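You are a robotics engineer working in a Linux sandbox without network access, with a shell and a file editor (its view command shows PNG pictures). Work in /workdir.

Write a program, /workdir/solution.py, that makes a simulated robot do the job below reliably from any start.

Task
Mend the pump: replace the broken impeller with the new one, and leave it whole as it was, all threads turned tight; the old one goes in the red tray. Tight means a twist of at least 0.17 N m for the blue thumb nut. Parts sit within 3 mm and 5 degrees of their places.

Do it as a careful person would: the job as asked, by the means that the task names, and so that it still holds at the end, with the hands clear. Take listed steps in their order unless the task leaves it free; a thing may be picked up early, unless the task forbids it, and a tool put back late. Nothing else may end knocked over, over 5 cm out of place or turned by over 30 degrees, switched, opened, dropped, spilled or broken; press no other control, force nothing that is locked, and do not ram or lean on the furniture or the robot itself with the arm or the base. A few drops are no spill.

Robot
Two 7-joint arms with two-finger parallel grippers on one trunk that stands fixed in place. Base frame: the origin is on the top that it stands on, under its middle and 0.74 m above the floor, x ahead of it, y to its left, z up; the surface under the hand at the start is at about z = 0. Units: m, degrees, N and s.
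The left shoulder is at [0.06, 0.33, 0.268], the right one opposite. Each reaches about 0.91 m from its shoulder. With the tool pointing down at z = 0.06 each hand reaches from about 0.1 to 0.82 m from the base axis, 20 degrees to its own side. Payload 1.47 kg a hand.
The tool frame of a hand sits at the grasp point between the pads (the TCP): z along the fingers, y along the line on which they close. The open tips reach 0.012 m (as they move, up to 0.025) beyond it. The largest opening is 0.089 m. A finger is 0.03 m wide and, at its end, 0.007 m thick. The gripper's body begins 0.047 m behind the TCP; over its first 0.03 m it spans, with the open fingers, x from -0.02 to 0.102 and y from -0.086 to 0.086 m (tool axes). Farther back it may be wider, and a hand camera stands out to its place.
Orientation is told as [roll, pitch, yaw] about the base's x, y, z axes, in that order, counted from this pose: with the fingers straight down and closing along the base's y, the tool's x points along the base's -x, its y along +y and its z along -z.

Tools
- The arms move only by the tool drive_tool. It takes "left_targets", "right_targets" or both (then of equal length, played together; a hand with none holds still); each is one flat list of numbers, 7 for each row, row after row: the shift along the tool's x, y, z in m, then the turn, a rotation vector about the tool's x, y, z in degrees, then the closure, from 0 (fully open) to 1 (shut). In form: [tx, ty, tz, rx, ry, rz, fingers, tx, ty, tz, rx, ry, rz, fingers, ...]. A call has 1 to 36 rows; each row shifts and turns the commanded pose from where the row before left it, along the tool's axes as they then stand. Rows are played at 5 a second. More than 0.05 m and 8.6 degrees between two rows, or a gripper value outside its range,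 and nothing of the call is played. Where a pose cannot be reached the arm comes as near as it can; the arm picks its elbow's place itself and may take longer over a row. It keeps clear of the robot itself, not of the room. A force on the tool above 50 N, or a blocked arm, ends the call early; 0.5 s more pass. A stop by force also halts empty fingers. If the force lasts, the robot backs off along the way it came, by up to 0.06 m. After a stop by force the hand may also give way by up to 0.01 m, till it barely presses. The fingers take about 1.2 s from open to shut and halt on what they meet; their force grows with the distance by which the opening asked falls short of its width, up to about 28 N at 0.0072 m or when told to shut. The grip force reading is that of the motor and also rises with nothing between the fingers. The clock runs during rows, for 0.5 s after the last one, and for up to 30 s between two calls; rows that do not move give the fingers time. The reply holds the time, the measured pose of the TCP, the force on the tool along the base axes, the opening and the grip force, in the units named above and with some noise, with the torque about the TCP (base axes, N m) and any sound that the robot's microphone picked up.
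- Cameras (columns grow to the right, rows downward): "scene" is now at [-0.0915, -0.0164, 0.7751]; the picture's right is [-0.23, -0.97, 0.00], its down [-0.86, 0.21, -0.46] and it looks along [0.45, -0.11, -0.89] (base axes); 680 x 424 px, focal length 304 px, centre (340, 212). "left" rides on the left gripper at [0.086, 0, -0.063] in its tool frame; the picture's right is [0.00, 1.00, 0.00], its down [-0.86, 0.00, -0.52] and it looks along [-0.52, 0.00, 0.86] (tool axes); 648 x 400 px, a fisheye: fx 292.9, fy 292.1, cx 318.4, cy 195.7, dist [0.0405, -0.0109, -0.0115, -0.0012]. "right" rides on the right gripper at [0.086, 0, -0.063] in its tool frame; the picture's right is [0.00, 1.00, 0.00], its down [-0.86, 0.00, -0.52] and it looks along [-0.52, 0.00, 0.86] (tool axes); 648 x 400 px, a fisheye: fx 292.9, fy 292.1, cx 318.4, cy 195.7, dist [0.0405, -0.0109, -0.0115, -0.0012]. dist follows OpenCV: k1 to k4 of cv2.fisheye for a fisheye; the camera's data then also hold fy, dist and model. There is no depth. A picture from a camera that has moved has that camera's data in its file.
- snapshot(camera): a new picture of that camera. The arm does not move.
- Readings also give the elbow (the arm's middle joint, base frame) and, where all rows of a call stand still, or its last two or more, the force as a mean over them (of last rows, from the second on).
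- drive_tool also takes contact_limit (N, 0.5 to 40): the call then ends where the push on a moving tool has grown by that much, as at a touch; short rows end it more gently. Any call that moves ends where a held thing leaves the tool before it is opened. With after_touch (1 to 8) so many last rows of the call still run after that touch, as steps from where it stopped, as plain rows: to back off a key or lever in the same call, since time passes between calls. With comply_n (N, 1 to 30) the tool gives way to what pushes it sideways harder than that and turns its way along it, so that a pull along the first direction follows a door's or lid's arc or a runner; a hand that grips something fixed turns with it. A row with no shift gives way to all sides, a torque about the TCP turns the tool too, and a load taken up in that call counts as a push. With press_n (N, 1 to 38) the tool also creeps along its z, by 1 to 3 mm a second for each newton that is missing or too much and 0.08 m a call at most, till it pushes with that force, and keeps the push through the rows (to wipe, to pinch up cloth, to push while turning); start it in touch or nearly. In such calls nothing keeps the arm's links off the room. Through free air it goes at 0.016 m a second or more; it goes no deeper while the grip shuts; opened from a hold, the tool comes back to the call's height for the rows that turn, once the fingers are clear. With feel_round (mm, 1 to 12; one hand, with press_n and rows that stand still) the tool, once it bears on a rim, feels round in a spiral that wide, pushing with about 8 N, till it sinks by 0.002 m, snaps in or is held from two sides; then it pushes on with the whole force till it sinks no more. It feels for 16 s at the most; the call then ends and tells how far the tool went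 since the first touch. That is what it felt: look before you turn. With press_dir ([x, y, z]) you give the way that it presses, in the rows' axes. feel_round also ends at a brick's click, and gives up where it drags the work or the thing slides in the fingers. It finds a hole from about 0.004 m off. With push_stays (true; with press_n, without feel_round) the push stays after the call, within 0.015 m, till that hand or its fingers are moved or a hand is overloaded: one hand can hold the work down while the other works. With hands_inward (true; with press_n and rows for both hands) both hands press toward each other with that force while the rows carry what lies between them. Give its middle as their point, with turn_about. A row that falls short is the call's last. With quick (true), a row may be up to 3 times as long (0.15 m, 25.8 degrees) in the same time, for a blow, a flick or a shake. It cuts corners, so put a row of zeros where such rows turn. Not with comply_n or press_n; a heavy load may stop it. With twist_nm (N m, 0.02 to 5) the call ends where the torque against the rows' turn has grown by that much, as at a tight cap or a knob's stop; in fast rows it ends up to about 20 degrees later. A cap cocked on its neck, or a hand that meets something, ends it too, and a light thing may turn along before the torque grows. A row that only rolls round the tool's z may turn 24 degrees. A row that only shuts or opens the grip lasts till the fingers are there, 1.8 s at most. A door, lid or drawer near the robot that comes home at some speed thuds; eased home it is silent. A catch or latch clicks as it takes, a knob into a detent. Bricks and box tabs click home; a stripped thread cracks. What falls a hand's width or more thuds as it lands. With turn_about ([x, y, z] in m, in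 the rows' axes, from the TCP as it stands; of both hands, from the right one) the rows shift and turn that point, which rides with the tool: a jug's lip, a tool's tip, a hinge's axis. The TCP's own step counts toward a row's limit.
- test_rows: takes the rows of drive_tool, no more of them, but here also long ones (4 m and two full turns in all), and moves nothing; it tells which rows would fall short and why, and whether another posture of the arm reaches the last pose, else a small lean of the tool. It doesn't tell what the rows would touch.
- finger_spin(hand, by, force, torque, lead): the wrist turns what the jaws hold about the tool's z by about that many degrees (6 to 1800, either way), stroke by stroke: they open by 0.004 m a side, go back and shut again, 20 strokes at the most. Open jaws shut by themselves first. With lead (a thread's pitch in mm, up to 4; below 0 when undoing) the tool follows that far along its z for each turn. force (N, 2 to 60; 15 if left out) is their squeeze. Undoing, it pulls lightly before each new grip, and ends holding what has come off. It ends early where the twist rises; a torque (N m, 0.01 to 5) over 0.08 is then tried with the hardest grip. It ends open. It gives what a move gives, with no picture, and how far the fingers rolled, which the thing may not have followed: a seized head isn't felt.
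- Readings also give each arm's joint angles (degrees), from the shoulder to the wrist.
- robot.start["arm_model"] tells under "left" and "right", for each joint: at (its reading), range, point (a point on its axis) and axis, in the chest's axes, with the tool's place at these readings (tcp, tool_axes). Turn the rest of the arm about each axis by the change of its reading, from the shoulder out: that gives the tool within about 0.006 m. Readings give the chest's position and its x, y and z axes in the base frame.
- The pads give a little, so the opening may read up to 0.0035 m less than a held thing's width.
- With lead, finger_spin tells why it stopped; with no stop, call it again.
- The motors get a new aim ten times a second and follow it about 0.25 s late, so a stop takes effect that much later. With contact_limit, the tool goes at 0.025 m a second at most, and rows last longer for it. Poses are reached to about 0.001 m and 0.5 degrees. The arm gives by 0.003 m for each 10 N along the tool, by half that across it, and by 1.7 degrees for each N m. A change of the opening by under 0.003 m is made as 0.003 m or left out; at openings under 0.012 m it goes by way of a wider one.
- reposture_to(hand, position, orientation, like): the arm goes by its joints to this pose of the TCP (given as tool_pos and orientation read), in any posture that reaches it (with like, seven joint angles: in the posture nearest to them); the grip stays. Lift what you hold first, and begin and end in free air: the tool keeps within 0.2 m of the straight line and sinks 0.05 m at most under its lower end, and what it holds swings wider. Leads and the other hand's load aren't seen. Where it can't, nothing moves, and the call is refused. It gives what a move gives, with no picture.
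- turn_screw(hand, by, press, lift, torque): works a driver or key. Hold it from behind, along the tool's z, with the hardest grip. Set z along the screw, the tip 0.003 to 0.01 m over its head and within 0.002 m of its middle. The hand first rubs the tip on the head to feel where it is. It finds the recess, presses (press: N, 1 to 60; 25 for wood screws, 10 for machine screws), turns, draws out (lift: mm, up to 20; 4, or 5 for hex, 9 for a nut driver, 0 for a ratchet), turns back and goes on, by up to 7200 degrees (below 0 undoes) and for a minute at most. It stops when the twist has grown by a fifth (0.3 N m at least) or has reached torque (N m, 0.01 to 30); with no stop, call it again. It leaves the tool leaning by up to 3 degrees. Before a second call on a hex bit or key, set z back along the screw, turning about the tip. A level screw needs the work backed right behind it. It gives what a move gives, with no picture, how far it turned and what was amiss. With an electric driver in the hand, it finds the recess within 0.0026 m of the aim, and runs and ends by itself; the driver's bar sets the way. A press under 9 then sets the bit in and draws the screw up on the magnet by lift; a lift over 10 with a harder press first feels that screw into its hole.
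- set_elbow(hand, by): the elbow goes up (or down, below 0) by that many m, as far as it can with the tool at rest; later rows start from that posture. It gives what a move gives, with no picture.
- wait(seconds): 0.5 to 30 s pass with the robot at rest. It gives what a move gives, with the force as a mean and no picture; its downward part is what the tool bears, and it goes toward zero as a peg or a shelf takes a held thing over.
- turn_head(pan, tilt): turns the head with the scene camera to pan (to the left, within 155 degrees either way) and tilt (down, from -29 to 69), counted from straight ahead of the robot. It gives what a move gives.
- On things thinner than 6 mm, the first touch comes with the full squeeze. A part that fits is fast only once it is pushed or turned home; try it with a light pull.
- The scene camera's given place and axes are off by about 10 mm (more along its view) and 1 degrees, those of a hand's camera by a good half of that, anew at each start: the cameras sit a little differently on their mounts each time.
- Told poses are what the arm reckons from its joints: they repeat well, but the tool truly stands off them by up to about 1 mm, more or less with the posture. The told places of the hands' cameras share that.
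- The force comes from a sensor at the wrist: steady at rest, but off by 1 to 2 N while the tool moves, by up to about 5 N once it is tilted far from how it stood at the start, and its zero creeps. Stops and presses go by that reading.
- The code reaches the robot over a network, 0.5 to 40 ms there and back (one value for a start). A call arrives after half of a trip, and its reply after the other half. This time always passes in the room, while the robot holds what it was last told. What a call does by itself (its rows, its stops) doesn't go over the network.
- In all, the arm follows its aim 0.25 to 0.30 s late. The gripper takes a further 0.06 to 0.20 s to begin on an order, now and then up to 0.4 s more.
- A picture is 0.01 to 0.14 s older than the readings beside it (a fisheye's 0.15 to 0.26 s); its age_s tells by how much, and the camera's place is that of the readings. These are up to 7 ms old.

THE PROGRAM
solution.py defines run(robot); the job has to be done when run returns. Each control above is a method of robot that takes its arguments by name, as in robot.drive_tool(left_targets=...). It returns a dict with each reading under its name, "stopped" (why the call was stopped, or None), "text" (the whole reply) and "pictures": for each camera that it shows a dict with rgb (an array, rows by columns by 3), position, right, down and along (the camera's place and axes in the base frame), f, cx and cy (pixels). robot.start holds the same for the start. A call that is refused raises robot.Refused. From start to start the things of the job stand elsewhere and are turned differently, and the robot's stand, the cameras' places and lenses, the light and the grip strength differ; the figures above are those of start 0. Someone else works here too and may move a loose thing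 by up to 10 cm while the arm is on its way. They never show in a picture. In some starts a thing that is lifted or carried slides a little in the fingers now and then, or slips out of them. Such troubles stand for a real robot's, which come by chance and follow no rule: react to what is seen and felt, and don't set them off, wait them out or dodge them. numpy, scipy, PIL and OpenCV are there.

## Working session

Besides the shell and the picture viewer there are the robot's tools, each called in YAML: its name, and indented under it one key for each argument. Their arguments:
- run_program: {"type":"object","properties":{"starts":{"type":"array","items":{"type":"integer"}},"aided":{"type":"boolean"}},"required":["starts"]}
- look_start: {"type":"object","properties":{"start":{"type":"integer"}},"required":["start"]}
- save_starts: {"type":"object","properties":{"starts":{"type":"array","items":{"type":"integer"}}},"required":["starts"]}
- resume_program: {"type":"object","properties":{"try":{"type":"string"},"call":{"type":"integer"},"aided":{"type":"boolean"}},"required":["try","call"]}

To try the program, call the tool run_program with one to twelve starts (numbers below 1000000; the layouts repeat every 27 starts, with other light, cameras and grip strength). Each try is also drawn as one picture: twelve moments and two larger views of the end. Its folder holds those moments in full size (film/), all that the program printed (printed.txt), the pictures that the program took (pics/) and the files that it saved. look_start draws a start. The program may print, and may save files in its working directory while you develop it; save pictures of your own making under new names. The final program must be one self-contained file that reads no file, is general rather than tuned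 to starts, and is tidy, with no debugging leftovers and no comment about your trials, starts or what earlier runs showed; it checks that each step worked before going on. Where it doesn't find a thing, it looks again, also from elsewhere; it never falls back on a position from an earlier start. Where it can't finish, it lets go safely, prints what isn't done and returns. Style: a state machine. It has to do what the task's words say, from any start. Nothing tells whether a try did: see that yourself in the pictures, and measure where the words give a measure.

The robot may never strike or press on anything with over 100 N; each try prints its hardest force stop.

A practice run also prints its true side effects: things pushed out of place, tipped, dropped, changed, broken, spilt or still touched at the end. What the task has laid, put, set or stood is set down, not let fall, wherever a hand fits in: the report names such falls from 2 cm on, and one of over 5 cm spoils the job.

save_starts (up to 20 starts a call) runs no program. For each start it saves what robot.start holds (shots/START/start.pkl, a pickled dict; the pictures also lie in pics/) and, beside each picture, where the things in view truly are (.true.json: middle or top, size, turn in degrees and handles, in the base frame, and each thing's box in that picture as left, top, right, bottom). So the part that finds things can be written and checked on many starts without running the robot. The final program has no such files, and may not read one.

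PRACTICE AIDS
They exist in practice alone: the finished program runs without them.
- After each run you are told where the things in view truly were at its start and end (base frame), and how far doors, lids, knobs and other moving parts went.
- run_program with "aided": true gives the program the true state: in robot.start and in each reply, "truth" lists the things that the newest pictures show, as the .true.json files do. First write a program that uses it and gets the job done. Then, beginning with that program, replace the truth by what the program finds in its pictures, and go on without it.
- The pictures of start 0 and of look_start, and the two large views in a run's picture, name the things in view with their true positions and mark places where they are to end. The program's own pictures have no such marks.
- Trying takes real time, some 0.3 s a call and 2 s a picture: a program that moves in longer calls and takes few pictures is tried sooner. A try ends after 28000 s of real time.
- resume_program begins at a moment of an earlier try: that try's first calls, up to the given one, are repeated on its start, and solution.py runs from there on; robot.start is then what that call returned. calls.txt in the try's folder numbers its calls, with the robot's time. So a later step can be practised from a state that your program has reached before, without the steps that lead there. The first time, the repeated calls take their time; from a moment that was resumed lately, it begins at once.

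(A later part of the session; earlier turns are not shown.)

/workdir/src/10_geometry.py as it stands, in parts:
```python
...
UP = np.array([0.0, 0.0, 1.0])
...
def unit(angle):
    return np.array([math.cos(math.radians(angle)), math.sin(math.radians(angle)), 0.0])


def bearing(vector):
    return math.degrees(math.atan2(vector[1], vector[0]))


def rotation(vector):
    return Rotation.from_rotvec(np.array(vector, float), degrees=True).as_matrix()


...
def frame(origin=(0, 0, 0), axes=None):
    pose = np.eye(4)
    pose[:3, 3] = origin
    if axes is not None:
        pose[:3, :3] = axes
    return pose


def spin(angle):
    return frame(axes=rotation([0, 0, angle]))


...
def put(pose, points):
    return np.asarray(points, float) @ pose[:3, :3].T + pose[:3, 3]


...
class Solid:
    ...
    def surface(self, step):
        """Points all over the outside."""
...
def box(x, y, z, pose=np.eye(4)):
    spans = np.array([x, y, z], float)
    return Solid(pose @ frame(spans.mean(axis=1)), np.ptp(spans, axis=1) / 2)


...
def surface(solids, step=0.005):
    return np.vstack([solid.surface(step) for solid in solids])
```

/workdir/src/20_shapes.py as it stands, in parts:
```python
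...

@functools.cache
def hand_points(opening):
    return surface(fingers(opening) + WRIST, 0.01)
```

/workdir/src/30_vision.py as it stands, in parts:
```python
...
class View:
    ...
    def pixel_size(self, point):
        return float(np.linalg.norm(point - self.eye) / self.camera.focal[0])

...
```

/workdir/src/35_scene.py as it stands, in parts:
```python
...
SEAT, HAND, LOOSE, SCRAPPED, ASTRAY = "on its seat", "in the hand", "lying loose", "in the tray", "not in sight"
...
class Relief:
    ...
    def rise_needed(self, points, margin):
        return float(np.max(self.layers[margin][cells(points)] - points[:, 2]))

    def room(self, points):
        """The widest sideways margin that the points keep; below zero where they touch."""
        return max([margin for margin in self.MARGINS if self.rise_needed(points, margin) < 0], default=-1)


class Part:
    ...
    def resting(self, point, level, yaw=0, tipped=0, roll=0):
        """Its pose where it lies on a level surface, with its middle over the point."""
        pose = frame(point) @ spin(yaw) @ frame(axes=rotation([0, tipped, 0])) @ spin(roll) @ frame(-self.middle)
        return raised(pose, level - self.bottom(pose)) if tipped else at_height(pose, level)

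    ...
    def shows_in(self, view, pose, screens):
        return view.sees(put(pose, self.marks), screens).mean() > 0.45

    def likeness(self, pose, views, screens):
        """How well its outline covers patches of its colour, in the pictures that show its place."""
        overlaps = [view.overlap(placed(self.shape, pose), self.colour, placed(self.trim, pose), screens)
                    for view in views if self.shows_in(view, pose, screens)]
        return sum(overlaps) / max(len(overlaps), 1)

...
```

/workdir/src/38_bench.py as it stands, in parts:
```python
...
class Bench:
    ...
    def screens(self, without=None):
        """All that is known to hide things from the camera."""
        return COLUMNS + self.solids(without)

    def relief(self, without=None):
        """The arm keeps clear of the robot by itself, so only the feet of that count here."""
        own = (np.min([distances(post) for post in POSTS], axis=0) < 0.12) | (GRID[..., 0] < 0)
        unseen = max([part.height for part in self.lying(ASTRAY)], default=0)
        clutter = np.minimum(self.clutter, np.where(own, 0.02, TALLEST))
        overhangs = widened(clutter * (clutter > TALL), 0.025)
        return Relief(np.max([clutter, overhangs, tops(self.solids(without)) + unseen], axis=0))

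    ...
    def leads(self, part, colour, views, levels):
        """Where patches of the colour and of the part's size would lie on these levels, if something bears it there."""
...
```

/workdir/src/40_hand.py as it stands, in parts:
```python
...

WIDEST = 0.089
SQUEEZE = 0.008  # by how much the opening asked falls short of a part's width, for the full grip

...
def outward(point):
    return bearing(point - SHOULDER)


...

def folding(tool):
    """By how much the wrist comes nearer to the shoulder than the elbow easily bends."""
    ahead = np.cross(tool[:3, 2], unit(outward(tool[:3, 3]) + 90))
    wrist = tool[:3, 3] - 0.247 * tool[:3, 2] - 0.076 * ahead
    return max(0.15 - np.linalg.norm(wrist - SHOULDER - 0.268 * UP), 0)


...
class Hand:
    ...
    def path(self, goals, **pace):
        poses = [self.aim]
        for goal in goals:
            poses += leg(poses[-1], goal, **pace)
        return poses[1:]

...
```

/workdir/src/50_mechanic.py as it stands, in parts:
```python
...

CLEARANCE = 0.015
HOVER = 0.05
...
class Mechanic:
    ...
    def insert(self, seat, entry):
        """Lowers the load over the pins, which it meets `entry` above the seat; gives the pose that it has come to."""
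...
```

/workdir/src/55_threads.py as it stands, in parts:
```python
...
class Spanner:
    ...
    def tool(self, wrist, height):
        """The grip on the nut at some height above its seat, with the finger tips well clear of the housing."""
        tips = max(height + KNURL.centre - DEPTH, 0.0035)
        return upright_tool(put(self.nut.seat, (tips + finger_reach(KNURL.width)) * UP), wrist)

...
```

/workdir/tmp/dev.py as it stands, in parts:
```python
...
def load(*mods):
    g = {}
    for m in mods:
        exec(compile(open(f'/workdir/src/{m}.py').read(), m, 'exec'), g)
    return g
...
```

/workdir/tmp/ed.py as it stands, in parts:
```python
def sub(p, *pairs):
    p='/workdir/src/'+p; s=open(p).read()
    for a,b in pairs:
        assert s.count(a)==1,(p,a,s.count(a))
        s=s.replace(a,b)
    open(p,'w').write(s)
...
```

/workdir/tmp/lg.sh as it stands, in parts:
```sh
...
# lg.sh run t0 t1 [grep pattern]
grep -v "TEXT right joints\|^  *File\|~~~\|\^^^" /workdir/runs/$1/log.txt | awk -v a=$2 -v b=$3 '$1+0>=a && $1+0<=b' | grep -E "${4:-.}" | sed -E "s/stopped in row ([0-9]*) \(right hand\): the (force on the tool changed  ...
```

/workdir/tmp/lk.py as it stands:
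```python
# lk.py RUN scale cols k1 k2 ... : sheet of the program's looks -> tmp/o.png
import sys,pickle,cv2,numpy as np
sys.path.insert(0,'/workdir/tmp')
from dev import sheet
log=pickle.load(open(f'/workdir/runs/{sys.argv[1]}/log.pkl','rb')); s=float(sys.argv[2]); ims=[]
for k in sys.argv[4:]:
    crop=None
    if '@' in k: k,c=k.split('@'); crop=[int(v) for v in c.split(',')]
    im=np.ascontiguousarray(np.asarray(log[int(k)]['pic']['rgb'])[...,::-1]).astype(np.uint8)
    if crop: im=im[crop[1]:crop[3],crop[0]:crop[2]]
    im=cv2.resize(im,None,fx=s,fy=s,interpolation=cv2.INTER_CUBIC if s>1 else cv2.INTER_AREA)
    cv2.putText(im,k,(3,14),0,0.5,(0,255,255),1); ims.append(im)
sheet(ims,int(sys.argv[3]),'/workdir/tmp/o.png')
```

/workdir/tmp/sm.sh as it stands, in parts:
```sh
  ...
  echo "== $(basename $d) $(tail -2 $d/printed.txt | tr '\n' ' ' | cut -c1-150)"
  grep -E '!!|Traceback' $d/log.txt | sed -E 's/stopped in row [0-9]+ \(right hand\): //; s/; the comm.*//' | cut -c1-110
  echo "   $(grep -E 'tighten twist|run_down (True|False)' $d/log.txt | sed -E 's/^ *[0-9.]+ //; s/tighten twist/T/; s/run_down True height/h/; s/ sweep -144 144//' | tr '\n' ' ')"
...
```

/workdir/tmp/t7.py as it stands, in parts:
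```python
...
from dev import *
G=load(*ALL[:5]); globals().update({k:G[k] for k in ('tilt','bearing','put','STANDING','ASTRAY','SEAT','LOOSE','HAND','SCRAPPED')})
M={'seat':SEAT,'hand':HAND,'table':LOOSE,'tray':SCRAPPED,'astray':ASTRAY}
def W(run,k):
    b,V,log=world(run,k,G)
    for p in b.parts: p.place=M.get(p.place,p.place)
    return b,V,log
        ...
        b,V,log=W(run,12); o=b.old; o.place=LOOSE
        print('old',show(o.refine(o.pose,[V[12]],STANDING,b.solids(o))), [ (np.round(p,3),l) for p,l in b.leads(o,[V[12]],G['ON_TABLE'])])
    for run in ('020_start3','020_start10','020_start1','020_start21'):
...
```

```bash
cd /workdir; grep -E "^ *49[0-7]\." runs/031_start123/log.txt | cut -c1-330; sed -n 255,264p runs/031_start123/calls.txt | cut -c1-250; grep -h -A3 "feel_round" runs/031_*/log.txt | grep -E "#" | sed -E "s/\{'press_n.*\]\}/FEEL/; s/ drive / d/; s/, /,/g; s/ +/ /g" | cut -c1-110 | head -40
```

```text
 494.5    #260 drive 3 {'press_n': 10, 'feel_round': 4, 'press_dir': [-0.009826871352500328, -0.010660257290308698, 0.9998948902329313]} [209.3, -53.5, 138.2] [1.5, 2.4, -96.1] F [8.8, 10.0, 5.9] Tz 0.02 gap 0.0244 J [-5, -4, -19]  
 494.5       TEXT the right tool went since the first touch: [-0.0007, -0.0008, -0.0004]
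 494.5 insert ok
 496.1    #261 drive 1  [209.4, -53.4, 138.2] [1.5, 2.4, -96.1] F [-0.1, 0.0, 0.3] Tz 0.01 gap 0.0363 J [-5, -4, -19]  
 496.9    #262 drive 1  [204.9, -59.6, 166.4] [1.3, 1.0, -96.1] F [0.2, 0.0, 0.0] Tz 0.02 gap 0.0363 J [-4, -4, -19]  
 497.7    #263 drive 1  [209.3, -53.8, 137.8] [1.3, 2.3, -96.1] F [0.2, -0.3, 0.1] Tz 0.02 gap 0.0363 J [-5, -4, -20]  
 497.7 !! place_nut: the arm falls short of its aim
255 472.8 s drive_tool
256 473.8 s wait
257 473.9 s snapshot
258 475.3 s drive_tool
259 477.1 s drive_tool
260 494.5 s drive_tool
261 496.1 s drive_tool
262 496.9 s drive_tool
263 497.7 s drive_tool
264 498.7 s wait
 494.5 #260 d3 FEEL [209.3,-53.5,138.2] [1.5,2.4,-96.1] F [8.8,10.0,5.9] Tz 0.02 gap 0.0244 J [-5,-4,-19] 
 496.1 #261 d1 [209.4,-53.4,138.2] [1.5,2.4,-96.1] F [-0.1,0.0,0.3] Tz 0.01 gap 0.0363 J [-5,-4,-19] 
 572.3 #319 d3 FEEL [210.1,-53.5,138.6] [0.0,0.7,-90.1] F [0.0,0.4,0.8] Tz 0.0 gap 0.024 J [1,1,-29] stopped i
 573.5 #320 d1 [210.0,-53.5,138.5] [0.0,0.7,-90.1] F [0.4,0.2,0.3] Tz 0.01 gap 0.0363 J [1,1,-29] 
 574.2 #321 d1 [210.3,-53.7,173.8] [0.1,0.8,-90.1] F [0.3,0.1,0.2] Tz 0.01 gap 0.0363 J [1,1,-29] 
 486.4 #341 d3 FEEL [209.7,46.2,137.9] [0.4,1.0,-116.3] F [0.3,0.8,1.1] Tz 0.0 gap 0.0248 J [13,1,4] stopped i
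 487.5 #342 d1 [209.7,46.2,137.9] [0.4,1.0,-116.3] F [-0.2,0.0,0.2] Tz -0.01 gap 0.0364 J [13,1,4] 
 488.3 #343 d1 [209.5,45.6,172.7] [0.4,1.0,-116.3] F [-0.1,0.0,0.3] Tz -0.01 gap 0.0364 J [13,2,3] 
 602.9 #396 d3 FEEL [253.6,130.2,138.1] [-0.4,1.4,-146.5] F [-0.1,0.4,0.5] Tz -0.05 gap 0.0245 J [38,-12,42] s
 604.1 #397 d1 [253.6,130.2,138.0] [-0.4,1.4,-146.5] F [-0.3,-0.1,0.4] Tz -0.01 gap 0.0364 J [38,-12,42] 
 604.8 #398 d1 [253.3,130.3,173.4] [-0.4,1.4,-146.6] F [-0.1,0.0,0.0] Tz -0.01 gap 0.0364 J [39,-8,40] 
 700.4 #409 d3 FEEL [157.6,-11.3,136.3] [-0.3,1.3,-85.3] F [-3.8,3.3,6.0] Tz -0.03 gap 0.0239 J [24,13,-32] 
 702.0 #410 d1 [157.6,-11.3,136.2] [-0.3,1.3,-85.4] F [0.1,-0.7,0.0] Tz 0.0 gap 0.036 J [24,13,-32] 
 645.6 #343 d3 FEEL [157.5,-11.7,138.3] [0.2,0.3,-99.9] F [-0.1,0.7,0.4] Tz -0.02 gap 0.0245 J [35,18,-21] sto
 646.8 #344 d1 [157.5,-11.7,138.3] [0.2,0.3,-99.9] F [-0.3,0.4,-0.2] Tz 0.0 gap 0.0365 J [35,18,-21] 
 647.6 #345 d1 [157.4,-12.0,173.1] [0.2,0.4,-99.9] F [-0.3,0.3,-0.2] Tz 0.0 gap 0.0365 J [33,18,-22] 
 463.1 #262 d3 FEEL [210.5,-103.3,139.0] [0.0,2.2,-64.3] F [1.8,0.5,0.5] Tz 0.01 gap 0.0248 J [7,8,-66] stoppe
 464.3 #263 d1 [210.5,-103.3,138.9] [0.0,2.2,-64.3] F [0.8,-0.4,0.1] Tz 0.01 gap 0.0369 J [7,8,-66] 
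 465.0 #264 d1 [210.2,-104.0,173.8] [0.1,2.2,-64.3] F [1.0,-0.6,0.1] Tz 0.01 gap 0.0369 J [7,7,-66] 
 682.8 #372 d3 FEEL [166.5,-19.3,139.1] [0.2,0.4,-34.5] F [0.2,0.4,0.9] Tz 0.02 gap 0.0248 J [7,4,-78] stopped
 684.0 #373 d1 [166.5,-19.3,139.0] [0.2,0.4,-34.5] F [0.3,-0.3,0.1] Tz 0.02 gap 0.036 J [7,4,-78] 
 684.7 #374 d1 [166.2,-18.9,173.8] [0.3,0.4,-34.5] F [0.7,-0.3,0.0] Tz 0.01 gap 0.036 J [7,4,-78] 
```

```bash
cd /workdir; python3 tmp/lk.py 031_start127 1 2 0 4 11 20
```

```text
(no output)
```

View /workdir/tmp/o.png

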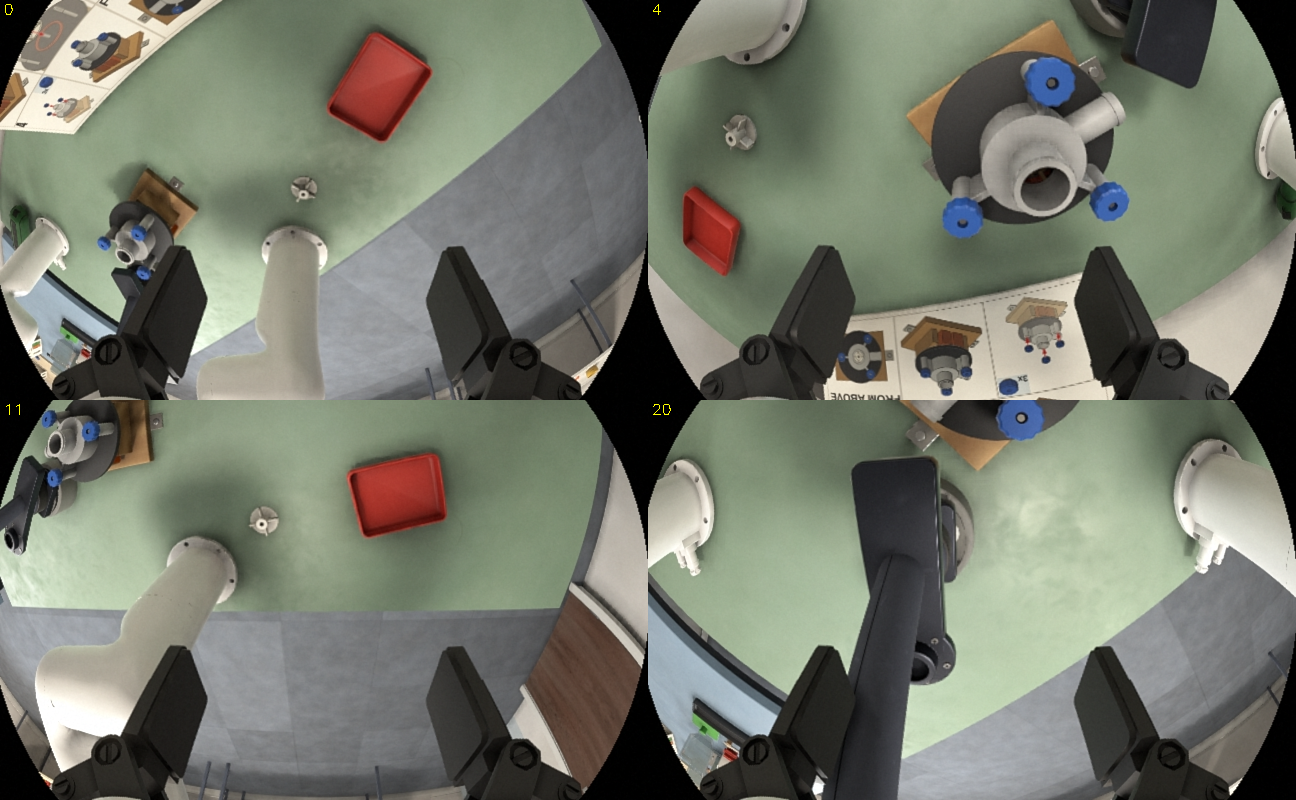

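```bash
cd /workdir; cat tmp/dev.py | head -60; cat > tmp/t20.py <<'E'
import sys; sys.path.insert(0,'tmp')
from t7 import *
b,V,log=W('031_start127',11)
V=[V[k] for k in range(11)]
p=b.new; p.place=ASTRAY
sc=b.screens(p)
for point,level in b.leads(p,'pale',V,G['ON_TABLE']):
    pose=p.resting(point,level)
    nb=sorted((v for v in V if p.shows_in(v,pose,sc)),key=lambda v:v.pixel_size(point))[:3]
    print(np.round(point*1000),level,[V.index(v) for v in nb],round(p.likeness(pose,nb,sc),2))
E
python3 tmp/t20.py
```

```text
import sys, pickle, json, glob, numpy as np, cv2
def load(*mods):
    g = {}
    for m in mods:
        exec(compile(open(f'/workdir/src/{m}.py').read(), m, 'exec'), g)
    return g
def overlay(view, solids, screens=(), span=2, crop=None, scale=3, g=None):
    im = np.clip(view.rgb[..., ::-1], 0, 255).astype(np.uint8)
    P, sl, off, clear = view.match_edges(solids, screens, span)
    uv = view.project(P) if len(P) else np.zeros((0, 2))
    if crop is None:
        lo = np.maximum(uv.min(0) - 15, 0).astype(int); hi = (uv.max(0) + 15).astype(int); crop = (*lo, *hi)
    im = cv2.resize(im[crop[1]:crop[3], crop[0]:crop[2]], None, fx=scale, fy=scale, interpolation=cv2.INTER_CUBIC)
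    for p, o, c in zip(uv, off, clear):
        q = (p - crop[:2] + 0.5) * scale - 0.5
        col = (0, 255, 0) if c > 0.3 and abs(o) < 0.5 else (0, 255, 255) if c > 0.3 and abs(o) < 1 else (0, 0, 255) if c > 0.3 else (255, 0, 255)
        cv2.circle(im, tuple(int(v * 16) for v in q), 16, col, -1, cv2.LINE_AA, 4)
    return im
def sheet(ims, cols, out):
    h = max(i.shape[0] for i in ims); w = max(i.shape[1] for i in ims)
    rows = (len(ims) + cols - 1) // cols
    g = np.zeros((rows * h, cols * w, 3), np.uint8)
    for k, i in enumerate(ims): g[k // cols * h:k // cols * h + i.shape[0], k % cols * w:k % cols * w + i.shape[1]] = i
    cv2.imwrite(out, g)
def picture(path):
    d = json.load(open(path[:-4] + '.json')); d['rgb'] = cv2.imread(path)[..., ::-1].copy(); return d
def things(e):
    t = e['truth']; return t['things'] if isinstance(t, dict) else t
def world(run, k, G):
    """Bench and views of a run as they were at look k."""
    log = pickle.load(open(f'/workdir/runs/{run}/log.pkl', 'rb'))
    cam = G['Camera'](log[0]['pic'], log[0]['tool']); cam.mount = log[-1]['mount']; cam.table = log[-1]['table']
    b = G['Bench'](); e = log[k]; b.place_pump(log[-1]['pump']); b.clutter = e['clutter'].astype(float)
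    for p, (pose, place) in zip(b.parts, e['parts']): p.pose, p.place = pose, place
    class Vs:
        def __getitem__(s, i): e = log[i]; return G['View'](cam, e['pic'], e['tool'], e['gap'])
    return b, Vs(), log
ALL = ('10_geometry', '20_shapes', '30_vision', '35_scene', '38_bench', '40_hand', '50_mechanic')
def heat(H, s=3): return cv2.resize(cv2.applyColorMap((np.sqrt(np.clip(H[::-1, ::-1] / 0.3, 0, 1)) * 255).astype(np.uint8), cv2.COLORMAP_TURBO), None, fx=s, fy=s, interpolation=cv2.INTER_NEAREST)
[ 206. -353.   12.] 0 [4, 7, 8] 0.68
[ 214. -130.   12.] 0 [10, 7, 9] 0.24
[ 217. -133.   15.] 0.004 [10, 7, 9] 0.35
[115. 341.  12.] 0 [8, 10, 4] 0.55
[ 57. 419.  12.] 0 [2, 1] 0.06
[459. 251.  12.] 0 [10, 9, 1] 0.22
[ 214. -124.   12.] 0 [10, 7, 8] 0.32
[ 216. -124.   15.] 0.004 [10, 7, 8] 0.36
[ 205. -348.   12.] 0 [4, 7, 8] 0.68
[112. 340.  12.] 0 [8, 10, 4] 0.6
[ 33. 434.  12.] 0 [2] 0.08
[18. 35. 12.] 0 [6, 3, 2] 0.37
[22. 33. 16.] 0.004 [6, 2] 0.4
[31. 30. 24.] 0.012 [2] 0.49
[  1. -19.  12.] 0 [] 0.0
[  5. -20.  16.] 0.004 [] 0.0
[ 14. -23.  24.] 0.012 [] 0.0
[ -28. -324.   12.] 0 [9, 5, 6] 0.19
[-139.  123.   12.] 0 [6, 10, 3] 0.12
[109. 347.  12.] 0 [8, 10, 4] 0.59
[ 99. 280.  12.] 0 [8, 10, 4] 0.35
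[ 532. -247.   12.] 0 [7, 5, 6] 0.27
[ 213. -119.   12.] 0 [10, 7, 8] 0.39
[ 214. -116.   16.] 0.004 [10, 7, 8] 0.42
[ 217. -112.   24.] 0.012 [10, 7, 8] 0.3
[93. -0. 12.] 0 [5, 6, 3] 0.43
[95.  1. 16.] 0.004 [5, 6, 3] 0.49
[100.   3.  24.] 0.012 [5, 8, 6] 0.24
[-139.  -10.   12.] 0 [] 0.0
[-134.   -9.   15.] 0.004 [] 0.0
[-125.   -7.   24.] 0.012 [] 0.0
[  85. -297.   12.] 0 [4, 7, 8] 0.61
[  46. -402.   12.] 0 [0] 0.15
[ -36. -326.   12.] 0 [9, 5, 6] 0.22
[ -77. -294.   12.] 0 [9, 10, 5] 0.17
[-118. -251.   12.] 0 [9, 10, 6] 0.2
[89. -3. 12.] 0 [] 0.0
[90. -2. 16.] 0.004 [5, 6, 3] 0.52
[92. -2. 24.] 0.012 [5, 6, 4] 0.4
[-113.   18.   12.] 0 [] 0.0
[-110.   18.   15.] 0.004 [] 0.0
[-104.   18.   24.] 0.012 [] 0.0
[ 211. -122.   16.] 0.004 [10, 7, 8] 0.42
[ 211. -119.   24.] 0.012 [10, 7, 8] 0.37
[ 57. -76.  12.] 0 [4, 5, 6] 0.19
[ 58. -75.  16.] 0.004 [4, 5, 6] 0.18
[ 61. -73.  23.] 0.012 [4, 5, 6] 0.16
[ 25. -81.  12.] 0 [5, 6, 9] 0.05
[ 554. -257.   12.] 0 [7, 5, 2] 0.22
[  21. -100.   12.] 0 [5, 9, 6] 0.03
[ 200. -346.   12.] 0 [4, 7, 8] 0.69
[ -29. -331.   12.] 0 [9, 5, 6] 0.27
[40. -8. 12.] 0 [] 0.0
[41. -9. 16.] 0.004 [] 0.0
[ 42. -13.  23.] 0.012 [] 0.0
[85. -6. 12.] 0 [] 0.0
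[85. -8. 16.] 0.004 [5, 6, 3] 0.61
[ 85. -11.  23.] 0.012 [5, 6, 4] 0.41
[ 75. 266.  12.] 0 [8, 10, 4] 0.38
[ 207. -129.   12.] 0 [10, 7, 9] 0.31
[117. 337.  12.] 0 [8, 10, 4] 0.54
[293. 429.  12.] 0 [10, 4, 9] 0.22
[323. 400.  12.] 0 [10, 4, 9] 0.22
[369. 352.  12.] 0 [10, 9, 4] 0.22
[417. 243.  12.] 0 [10, 9, 1] 0.02
[406. 316.  12.] 0 [10, 9, 4] 0.23
[ 578. -350.   12.] 0 [7, 5, 6] 0.0
[511. 175.  12.] 0 [5, 1, 4] 0.29
[ -7. -53.  12.] 0 [8, 9, 7] 0.28
[  1. -48.  23.] 0.012 [8, 7, 9] 0.4
[ 43. -18.  11.] 0 [] 0.0
[ 45. -17.  15.] 0.004 [] 0.0
[ 49. -15.  23.] 0.012 [] 0.0
[ 55. -60.  12.] 0 [5, 4, 6] 0.21
[ 57. -58.  15.] 0.004 [5, 4, 6] 0.2
[ 60. -55.  23.] 0.012 [5, 4, 6] 0.16
[ -66. -300.   12.] 0 [9, 10, 5] 0.12
[526. 198.  12.] 0 [5, 1, 4] 0.31
[457. 151.  12.] 0 [10, 5, 9] 0.36
[ 161. -460.   12.] 0 [4, 0, 7] 0.0
[-121.    5.   12.] 0 [] 0.0
[-117.    6.   16.] 0.004 [] 0.0
[-108.    6.   23.] 0.012 [] 0.0
[ 60. -70.  12.] 0 [4, 6, 9] 0.12
[ 61. -68.  16.] 0.004 [5, 4, 6] 0.22
[ 63. -65.  23.] 0.012 [5, 4, 6] 0.19
[ 199. -273.   12.] 0 [4, 7, 8] 0.0
[ 175. -345.   12.] 0 [4, 7, 8] 0.17
[ -79. -289.   12.] 0 [9, 10, 5] 0.19
[ 121. -494.   12.] 0 [0, 7, 8] 0.23
[ 212. -114.   23.] 0.012 [10, 7, 8] 0.35
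[ 567. -266.   12.] 0 [7, 5, 2] 0.25
[  84. -290.   12.] 0 [4, 10, 7] 0.63
[ 202. -343.   12.] 0 [4, 7, 8] 0.62
[ -44. -320.   12.] 0 [9, 5, 6] 0.19
[  67. -422.   12.] 0 [0, 1, 2] 0.08
[ -35. -329.   12.] 0 [9, 5, 6] 0.25
[-135. -232.   12.] 0 [9, 10, 6] 0.17
[  57. -275.   12.] 0 [9, 10, 5] 0.52
[ 208. -125.   12.] 0 [10, 7, 9] 0.37
[ 207. -126.   16.] 0.004 [10, 7, 8] 0.45
[ 206. -127.   23.] 0.012 [10, 7, 9] 0.37
[ -61. -300.   12.] 0 [9, 10, 5] 0.1
[389. 331.  12.] 0 [10, 9, 4] 0.2
[ -9. -32.  12.] 0 [9] 0.71
[ -6. -34.  16.] 0.004 [9] 0.72
[ -1. -38.  23.] 0.012 [9] 0.72
[33. 20. 12.] 0 [] 0.0
[35. 17. 16.] 0.004 [] 0.0
[40. 12. 23.] 0.012 [] 0.0
[-71.  14.  12.] 0 [] 0.0
[-67.  11.  15.] 0.004 [] 0.0
[-59.   6.  23.] 0.012 [] 0.0
[314. 409.  12.] 0 [10, 4, 9] 0.21
[-47. 105.  12.] 0 [6, 7, 3] 0.0
[-128.   73.   12.] 0 [6, 8, 7] 0.0
[  5. 316.  12.] 0 [8, 10, 9] 0.41
[  66. -273.   12.] 0 [4, 9, 10] 0.47
[ 210. -123.   12.] 0 [10, 7, 8] 0.4
[-111. -257.   12.] 0 [9, 10, 5] 0.16
[ 6. -4. 12.] 0 [] 0.0
[10. -6. 16.] 0.004 [] 0.0
[19. -9. 23.] 0.012 [] 0.0
[ 6. 48. 12.] 0 [6, 8, 7] 0.28
[18. 40. 23.] 0.012 [6, 8, 7] 0.33
[308. 415.  12.] 0 [10, 4, 9] 0.22
```

```bash
cd /workdir; grep -h -B3 -A4 "feel_round" runs/031_start123/log.txt runs/031_start128/log.txt  runs/031_start127/log.txt | grep -v release | sed -E "s/\{'press_n.*\]\}/FEEL/; s/ drive / d/; s/, /,/g; s/ +/ /g; s/stopped in row//; s/\(right hand\)//; s/'contact_limit': //" | cut -c1-230 | head -50
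```

```text
 473.8 measure_hold nut 0.84 [-0.7,0.0,27.3] tilt0.7 yaw-125.4 err[0.6,-0.6,0.4] tt0 ty-9
 475.3 #258 d2 [209.6,-52.4,152.9] [0.7,0.7,-95.5] F [0.1,-0.1,0.1] Tz 0.01 gap 0.0249 J [-7,-4,-19] 
 477.1 #259 d8 {4} [209.8,-52.3,144.7] [0.7,0.7,-95.5] F [0.2,-0.3,-0.3] Tz 0.02 gap 0.0249 J [-7,-4,-19]  7 : the force on the tool changed by as much as was asked; the commanded pose now lies on the row's line,as far along as t 
 494.5 #260 d3 FEEL [209.3,-53.5,138.2] [1.5,2.4,-96.1] F [8.8,10.0,5.9] Tz 0.02 gap 0.0244 J [-5,-4,-19] 
 494.5 TEXT the right tool went since the first touch: [-0.0007,-0.0008,-0.0004]
 494.5 insert ok
 496.1 #261 d1 [209.4,-53.4,138.2] [1.5,2.4,-96.1] F [-0.1,0.0,0.3] Tz 0.01 gap 0.0363 J [-5,-4,-19] 
 496.9 #262 d1 [204.9,-59.6,166.4] [1.3,1.0,-96.1] F [0.2,0.0,0.0] Tz 0.02 gap 0.0363 J [-4,-4,-19] 
--
 563.6 measure_hold nut 0.88 [-0.6,0.1,27.2] tilt0.4 yaw-104.6 err[0.5,-0.9,-0.5] tt0 ty-16
 564.8 #317 d1 [209.6,-52.8,152.5] [0.1,0.1,-89.6] F [0.6,-0.2,0.1] Tz 0.02 gap 0.0244 J [1,0,-29] 
 566.6 #318 d8 {4} [209.8,-52.5,144.3] [0.1,0.1,-89.6] F [0.3,0.0,0.0] Tz 0.02 gap 0.0244 J [1,0,-29]  7 : the force on the tool changed by as much as was asked; the commanded pose now lies on the row's line,as far along as t 
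 572.3 #319 d3 FEEL [210.1,-53.5,138.6] [0.0,0.7,-90.1] F [0.0,0.4,0.8] Tz 0.0 gap 0.024 J [1,1,-29]  3 : it sank and bears again,or is held from two sides; the commanded pose is now the measured one 
 572.3 insert ok
 573.5 #320 d1 [210.0,-53.5,138.5] [0.0,0.7,-90.1] F [0.4,0.2,0.3] Tz 0.01 gap 0.0363 J [1,1,-29] 
 574.2 #321 d1 [210.3,-53.7,173.8] [0.1,0.8,-90.1] F [0.3,0.1,0.2] Tz 0.01 gap 0.0363 J [1,1,-29] 
--
 639.7 measure_hold nut 0.86 [-0.4,-0.0,27.0] tilt0.2 yaw105.1 err[0.3,-0.7,0.2] tt0 ty2
 641.1 #341 d1 [157.4,-10.7,152.1] [0.0,-0.1,-99.9] F [0.1,0.5,-0.1] Tz 0.01 gap 0.0245 J [35,18,-21] 
 642.8 #342 d8 {4} [157.5,-10.3,144.7] [0.0,-0.1,-99.9] F [-0.3,0.0,0.1] Tz 0.01 gap 0.0245 J [35,17,-21]  6 : the force on the tool changed by as much as was asked; the commanded pose now lies on the row's line,as far along as t 
 645.6 #343 d3 FEEL [157.5,-11.7,138.3] [0.2,0.3,-99.9] F [-0.1,0.7,0.4] Tz -0.02 gap 0.0245 J [35,18,-21]  3 : it sank and bears again,or is held from two sides; the commanded pose is now the measured one 
 645.6 insert ok
 646.8 #344 d1 [157.5,-11.7,138.3] [0.2,0.3,-99.9] F [-0.3,0.4,-0.2] Tz 0.0 gap 0.0365 J [35,18,-21] 
 647.6 #345 d1 [157.4,-12.0,173.1] [0.2,0.4,-99.9] F [-0.3,0.3,-0.2] Tz 0.0 gap 0.0365 J [33,18,-22] 
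--
 680.0 measure_hold nut 0.83 [-0.7,-0.1,26.1] tilt1.1 yaw150.1 err[-0.4,-0.2,-0.3] tt0 ty-10
 681.3 #407 d1 [157.9,-10.7,151.9] [0.0,0.9,-84.8] F [-0.1,-0.4,0.0] Tz 0.01 gap 0.0239 J [24,12,-32] 
 683.1 #408 d8 {4} [157.8,-10.8,143.0] [0.0,0.8,-84.8] F [-0.1,-0.4,-0.2] Tz -0.01 gap 0.0239 J [24,12,-32]  6 : the force on the tool changed by as much as was asked; the commanded pose now lies on the row's line,as far along as 
 700.4 #409 d3 FEEL [157.6,-11.3,136.3] [-0.3,1.3,-85.3] F [-3.8,3.3,6.0] Tz -0.03 gap 0.0239 J [24,13,-32] 
 700.4 TEXT the right tool went since the first touch: [0.0001,-0.0002,-0.0005]
 700.4 insert ok
 702.0 #410 d1 [157.6,-11.3,136.2] [-0.3,1.3,-85.4] F [0.1,-0.7,0.0] Tz 0.0 gap 0.036 J [24,13,-32] 
 702.7 #411 d1 [159.2,-15.6,167.5] [-0.3,1.2,-85.9] F [0.1,-0.4,-0.3] Tz -0.01 gap 0.036 J [23,13,-32] 
```

```bash
cd /workdir; cat tmp/ed.py; cat build.sh; python3 - <<'E'
import sys; sys.path.insert(0,'tmp')
from ed import *
sub('src/40_hand.py',
('''def folding(tool):
    """By how much the wrist comes nearer to the shoulder than the elbow easily bends."""
    ahead = np.cross(tool[:3, 2], unit(outward(tool[:3, 3]) + 90))
    wrist = tool[:3, 3] - 0.247 * tool[:3, 2] - 0.076 * ahead
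    return max(0.15 - np.linalg.norm(wrist - SHOULDER - 0.268 * UP), 0)
''','''def span(tool):
    """The line from the shoulder joint to the wrist joint."""
    ahead = np.cross(tool[:3, 2], unit(outward(tool[:3, 3]) + 90))
    return tool[:3, 3] - 0.247 * tool[:3, 2] - 0.076 * ahead - SHOULDER_JOINT


def arm_points(tool, opening):
    """Points on the hand, and on the forearm as it stands with the elbow up."""
    line, upper, lower = span(tool), 0.298, 0.351
    length = np.linalg.norm(line)
    slope = math.acos(min((length ** 2 + lower ** 2 - upper ** 2) / (2 * length * lower), 1)) - math.asin(line[2] / length)
    forearm = frame(SHOULDER_JOINT + line) @ spin(bearing(-line)) @ frame(axes=rotation([0, -math.degrees(slope), 0]))
    return np.vstack([put(tool, hand_points(opening)), put(forearm, FOREARM)])
'''),
('''WIDEST = 0.089
''','''SHOULDER_JOINT = SHOULDER + 0.268 * UP
WIDEST = 0.089
'''))
sub('src/20_shapes.py',('''

@functools.cache''','''FOREARM = surface([box((0, 0.33), (-0.05, 0.05), (-0.055, -0.054))], 0.015)  # its underside, from the wrist joint


@functools.cache'''))
E
cat > tmp/t21.py <<'E'
import sys,glob; sys.path.insert(0,'tmp')
from t7 import *
for run in sorted(glob.glob('runs/031_*')):
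    run=run[5:]; b,V,log=W(run,12); out=[]; mx=0
    for k in range(11,len(log)):
        e=log[k]; b.clutter=e['clutter'].astype(float)
        for p,(pose,place) in zip(b.parts,e['parts']): p.pose,p.place=pose,place
        R=b.relief(); t=e['tool']; low=t if t[2,3]>0.1 else G['at_height'](t,0.028)
        P=G['arm_points'](low,0.04)[-len(G['FOREARM']):]
        r=R.room(P); s=np.linalg.norm(G['span'](t)); mx=max(mx,s)
        if r<0.03: out.append(f"{k}:{np.round(t[:3,3]*1000).astype(int).tolist()} room{r} rise{R.rise_needed(P,0)*1000:.0f} span{s:.2f}")
    print(run,round(mx,3),out)
E
python3 tmp/t21.py; grep -h "locate new impeller n11" runs/026*/log.txt runs/031*/log.txt | awk '{printf "%s ",$6}'
```

```text
def sub(p, *pairs):
    p='/workdir/src/'+p; s=open(p).read()
    for a,b in pairs:
        assert s.count(a)==1,(p,a,s.count(a))
        s=s.replace(a,b)
    open(p,'w').write(s)
def cut(p, a, b, new):
    p='/workdir/src/'+p; s=open(p).read(); i=s.index(a); j=s.index(b,i) if b else len(s)
    open(p,'w').write(s[:i]+new+s[j:])
#!/bin/sh
cd /workdir
if [ "$1" = final ]; then cat src/[1-8]*.py > solution.py; else cat src/[1-9]*.py > solution.py; fi
python3 -c "import solution" && wc -l solution.py
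0.87 0.87 0.92 0.87 0.86 0.86 0.90 0.90 0.90 0.86 0.92 0.90 0.87 0.89 0.86 0.91 0.86 0.90 0.63 0.91 0.91 0.85 0.90 0.87 Traceback (most recent call last):
  File "<stdin>", line 3, in <module>
  File "/workdir/tmp/ed.py", line 2, in sub
    p='/workdir/src/'+p; s=open(p).read()
                           ~~~~^^^
FileNotFoundError: [Errno 2] No such file or directory: '/workdir/src/src/40_hand.py'
Traceback (most recent call last):
  File "/workdir/tmp/t21.py", line 9, in <module>
    P=G['arm_points'](low,0.04)[-len(G['FOREARM']):]
      ~^^^^^^^^^^^^^^
KeyError: 'arm_points'
```

```bash
cd /workdir; python3 - <<'E'
import sys; sys.path.insert(0,'tmp')
from ed import *
sub('40_hand.py',
('''def folding(tool):
    """By how much the wrist comes nearer to the shoulder than the elbow easily bends."""
    ahead = np.cross(tool[:3, 2], unit(outward(tool[:3, 3]) + 90))
    wrist = tool[:3, 3] - 0.247 * tool[:3, 2] - 0.076 * ahead
    return max(0.15 - np.linalg.norm(wrist - SHOULDER - 0.268 * UP), 0)
''','''def arm_line(tool):
    """From the shoulder joint to the wrist joint."""
    ahead = np.cross(tool[:3, 2], unit(outward(tool[:3, 3]) + 90))
    return tool[:3, 3] - 0.247 * tool[:3, 2] - 0.076 * ahead - SHOULDER_JOINT


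def arm_points(tool, opening):
    """Points on the hand, and on the forearm as it stands with the elbow up."""
    line, upper, lower = arm_line(tool), 0.298, 0.351
    span = np.linalg.norm(line)
    slope = math.acos(min((span ** 2 + lower ** 2 - upper ** 2) / (2 * span * lower), 1)) - math.asin(line[2] / span)
    forearm = frame(SHOULDER_JOINT + line) @ spin(bearing(-line)) @ frame(axes=rotation([0, -math.degrees(slope), 0]))
    return np.vstack([put(tool, hand_points(opening)), put(forearm, FOREARM)])
'''),
('''WIDEST = 0.089
''','''SHOULDER_JOINT = SHOULDER + 0.268 * UP
WIDEST = 0.089
'''))
sub('20_shapes.py',('''

@functools.cache''','''FOREARM = surface([box((0, 0.33), (-0.05, 0.05), (-0.055, -0.054))], 0.015)  # its underside, from the wrist joint


@functools.cache'''))
E
sed -i "s/G\['span'\]/G['arm_line']/" tmp/t21.py; python3 tmp/t21.py
```

```text
Traceback (most recent call last):
  File "/workdir/tmp/t21.py", line 9, in <module>
    P=G['arm_points'](low,0.04)[-len(G['FOREARM']):]
      ~^^^^^^^^^^^^^^
KeyError: 'arm_points'
```

```bash
cd /workdir; sed -i 's/G=load(\*ALL\[:5\])/G=load(*ALL)/' tmp/t7.py; sed -i 's/^CLEARANCE = 0.015/CLEARANCE = 0.015/' src/50_mechanic.py; python3 tmp/t21.py
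```

```text
031_start112 0.562 ['17:[445, 124, 82] room0.01 rise-59 span0.52', '18:[445, 125, 96] room0.01 rise-59 span0.53']
031_start114 0.58 ['17:[435, 199, 81] room0.015 rise-55 span0.57', '18:[435, 199, 96] room0.02 rise-55 span0.58', '33:[435, 200, 60] room0.02 rise-61 span0.57']
031_start123 0.487 []
031_start124 0.647 []
031_start125 0.647 []
031_start126 0.373 []
031_start127 0.51 []
031_start128 0.485 []
031_start130 0.388 []
031_start131 0.502 []
031_start132 0.649 ['48:[635, 107, 79] room-1 rise31 span0.65', '49:[636, 145, 79] room0 rise-29 span0.64', '73:[637, 141, 80] room-1 rise96 span0.61', '79:[634, 104, 81] room-1 rise27 span0.65', '82:[643, 115, 57] room-1 rise84 span0.63', '83:[630, 119, 52] room-1 rise90 span0.65', '84:[591, 166, 54] room-1 rise81 span0.64']
031_start133 0.358 []
```

```bash
cd /workdir; python3 - <<'E'
import sys,glob; sys.path.insert(0,'tmp')
from t7 import *
for run in ('031_start124','031_start125'):
    b,V,log=W(run,12)
    for k,e in enumerate(log):
        s=np.linalg.norm(G['arm_line'](e['tool']))
        if s>0.58: print(run,k,np.round(e['tool'][:3,3],3),round(s,3),e['t'],np.round(G['lean_of'](e['tool'])))
import collections
seen={}
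for d in sorted(glob.glob('shots/*/pics/*scene*.true.json')):
    s=int(d.split('/')[1])
    if s%27 in seen: continue
    t=json.load(open(d)); t=t['things'] if isinstance(t,dict) else t
    seen[s%27]={o['name']:(np.round(o['centre'][:2],2).tolist(),round(o.get('yaw',0))) for o in t if 'centre' in o and o['name'] in('new impeller','red tray','pump leaflet','broken impeller')}
for k in sorted(seen): print(k,*[f"{n[:3]}{v[0]}"+(f"@{v[1]}" if 'leaf' in n else '') for n,v in sorted(seen[k].items())])
E
```

```text
031_start124 15 [0.319 0.277 0.047] 0.584 332.6 [ 0.  0. -0.]
031_start124 16 [0.318 0.277 0.062] 0.585 338.6 [ 0.  0. -0.]
031_start124 17 [0.421 0.306 0.089] 0.635 357.4 [ 2. -8.  0.]
031_start124 18 [0.42  0.306 0.096] 0.635 363.9 [ 2. -8.  0.]
031_start124 26 [0.424 0.307 0.112] 0.647 432.1 [-0. -8.  0.]
031_start124 27 [0.423 0.306 0.062] 0.644 437.2 [-1. -8.  0.]
031_start124 40 [0.318 0.276 0.076] 0.587 695.6 [-0.  0.  0.]
031_start124 41 [0.318 0.277 0.077] 0.587 700.1 [-0.  0.  0.]
031_start124 42 [0.319 0.277 0.027] 0.584 704.9 [-0.  0.  0.]
031_start125 17 [0.402 0.3   0.081] 0.644 358.3 [-0. -0.  0.]
031_start125 18 [0.403 0.299 0.095] 0.644 364.8 [ 0.  0. -0.]
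031_start125 26 [0.403 0.299 0.111] 0.647 428.6 [ 0.  0. -0.]
031_start125 27 [0.403 0.3   0.11 ] 0.647 432.8 [ 0.  0. -0.]
031_start125 28 [0.403 0.299 0.06 ] 0.642 438.1 [ 0.  0. -0.]
0 bro[0.26, 0.05] new[0.35, -0.23] pum[0.53, -0.24]@-98 red[0.32, -0.35]
1 bro[0.26, 0.05] new[0.21, -0.24] pum[0.46, -0.27]@-93 red[0.25, -0.37]
2 bro[0.16, 0.0] new[0.26, 0.03] pum[0.42, -0.28]@-87
3 bro[0.15, -0.06] new[0.26, -0.18] pum[0.49, -0.08]@-56 red[0.36, -0.45]
4 bro[0.21, 0.1] new[0.32, 0.09] pum[0.42, -0.2]@-100 red[0.12, -0.14]
5 bro[0.15, -0.06] new[0.24, -0.22] pum[0.5, -0.09]@-43 red[0.3, -0.4]
6 new[0.12, 0.14] pum[0.46, -0.13]@-86
7 bro[0.15, -0.06] new[0.36, -0.25] pum[0.54, -0.08]@-27 red[0.4, -0.42]
8 bro[0.15, -0.06] new[0.24, -0.35] pum[0.5, -0.02]@-27 red[0.35, -0.44]
9 bro[0.15, -0.06] new[0.32, -0.2] pum[0.47, -0.0]@-33 red[0.34, -0.44]
10 bro[0.21, -0.05] new[0.14, -0.22] pum[0.51, -0.2]@-101
11 bro[0.26, 0.1] new[0.32, -0.01] pum[0.55, -0.15]@-88 red[0.17, -0.05]
12 bro[0.15, -0.06] new[0.37, -0.2] pum[0.5, -0.01]@-57 red[0.37, -0.37]
13 bro[0.21, 0.1] new[0.25, -0.15] pum[0.48, -0.02]@-91
14 bro[0.26, 0.1] new[0.33, -0.05] pum[0.55, -0.17]@-71 red[0.23, -0.24]
15 bro[0.21, 0.0] new[0.32, -0.24] pum[0.55, -0.22]@-88
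16 bro[0.21, 0.1] new[0.14, -0.05] pum[0.45, -0.03]@-85
17 bro[0.26, 0.1] new[0.17, 0.13] pum[0.52, -0.12]@-92 red[0.24, -0.12]
18 bro[0.15, -0.06] new[0.13, -0.2] pum[0.47, -0.05]@-32 red[0.34, -0.38]
19 bro[0.15, -0.06] new[0.2, -0.35] pum[0.51, -0.06]@-62 red[0.37, -0.46]
20 bro[0.15, -0.06] new[0.23, -0.16] pum[0.53, -0.03]@-42 red[0.36, -0.42]
21 new[0.12, -0.07] pum[0.48, -0.17]@-100 red[0.18, -0.37]
22 bro[0.21, -0.05] new[0.28, -0.21] pum[0.54, -0.29]@-95 red[0.29, -0.34]
23 bro[0.26, 0.05] new[0.16, 0.05] pum[0.56, -0.21]@-102 red[0.23, -0.32]
24 bro[0.26, 0.05] new[0.4, 0.02] pum[0.52, -0.25]@-83 red[0.27, -0.41]
25 bro[0.15, -0.06] new[0.39, -0.15] pum[0.53, -0.04]@-54 red[0.36, -0.42]
26 bro[0.26, 0.05] new[0.37, -0.02] pum[0.55, -0.21]@-82 red[0.23, -0.25]
```

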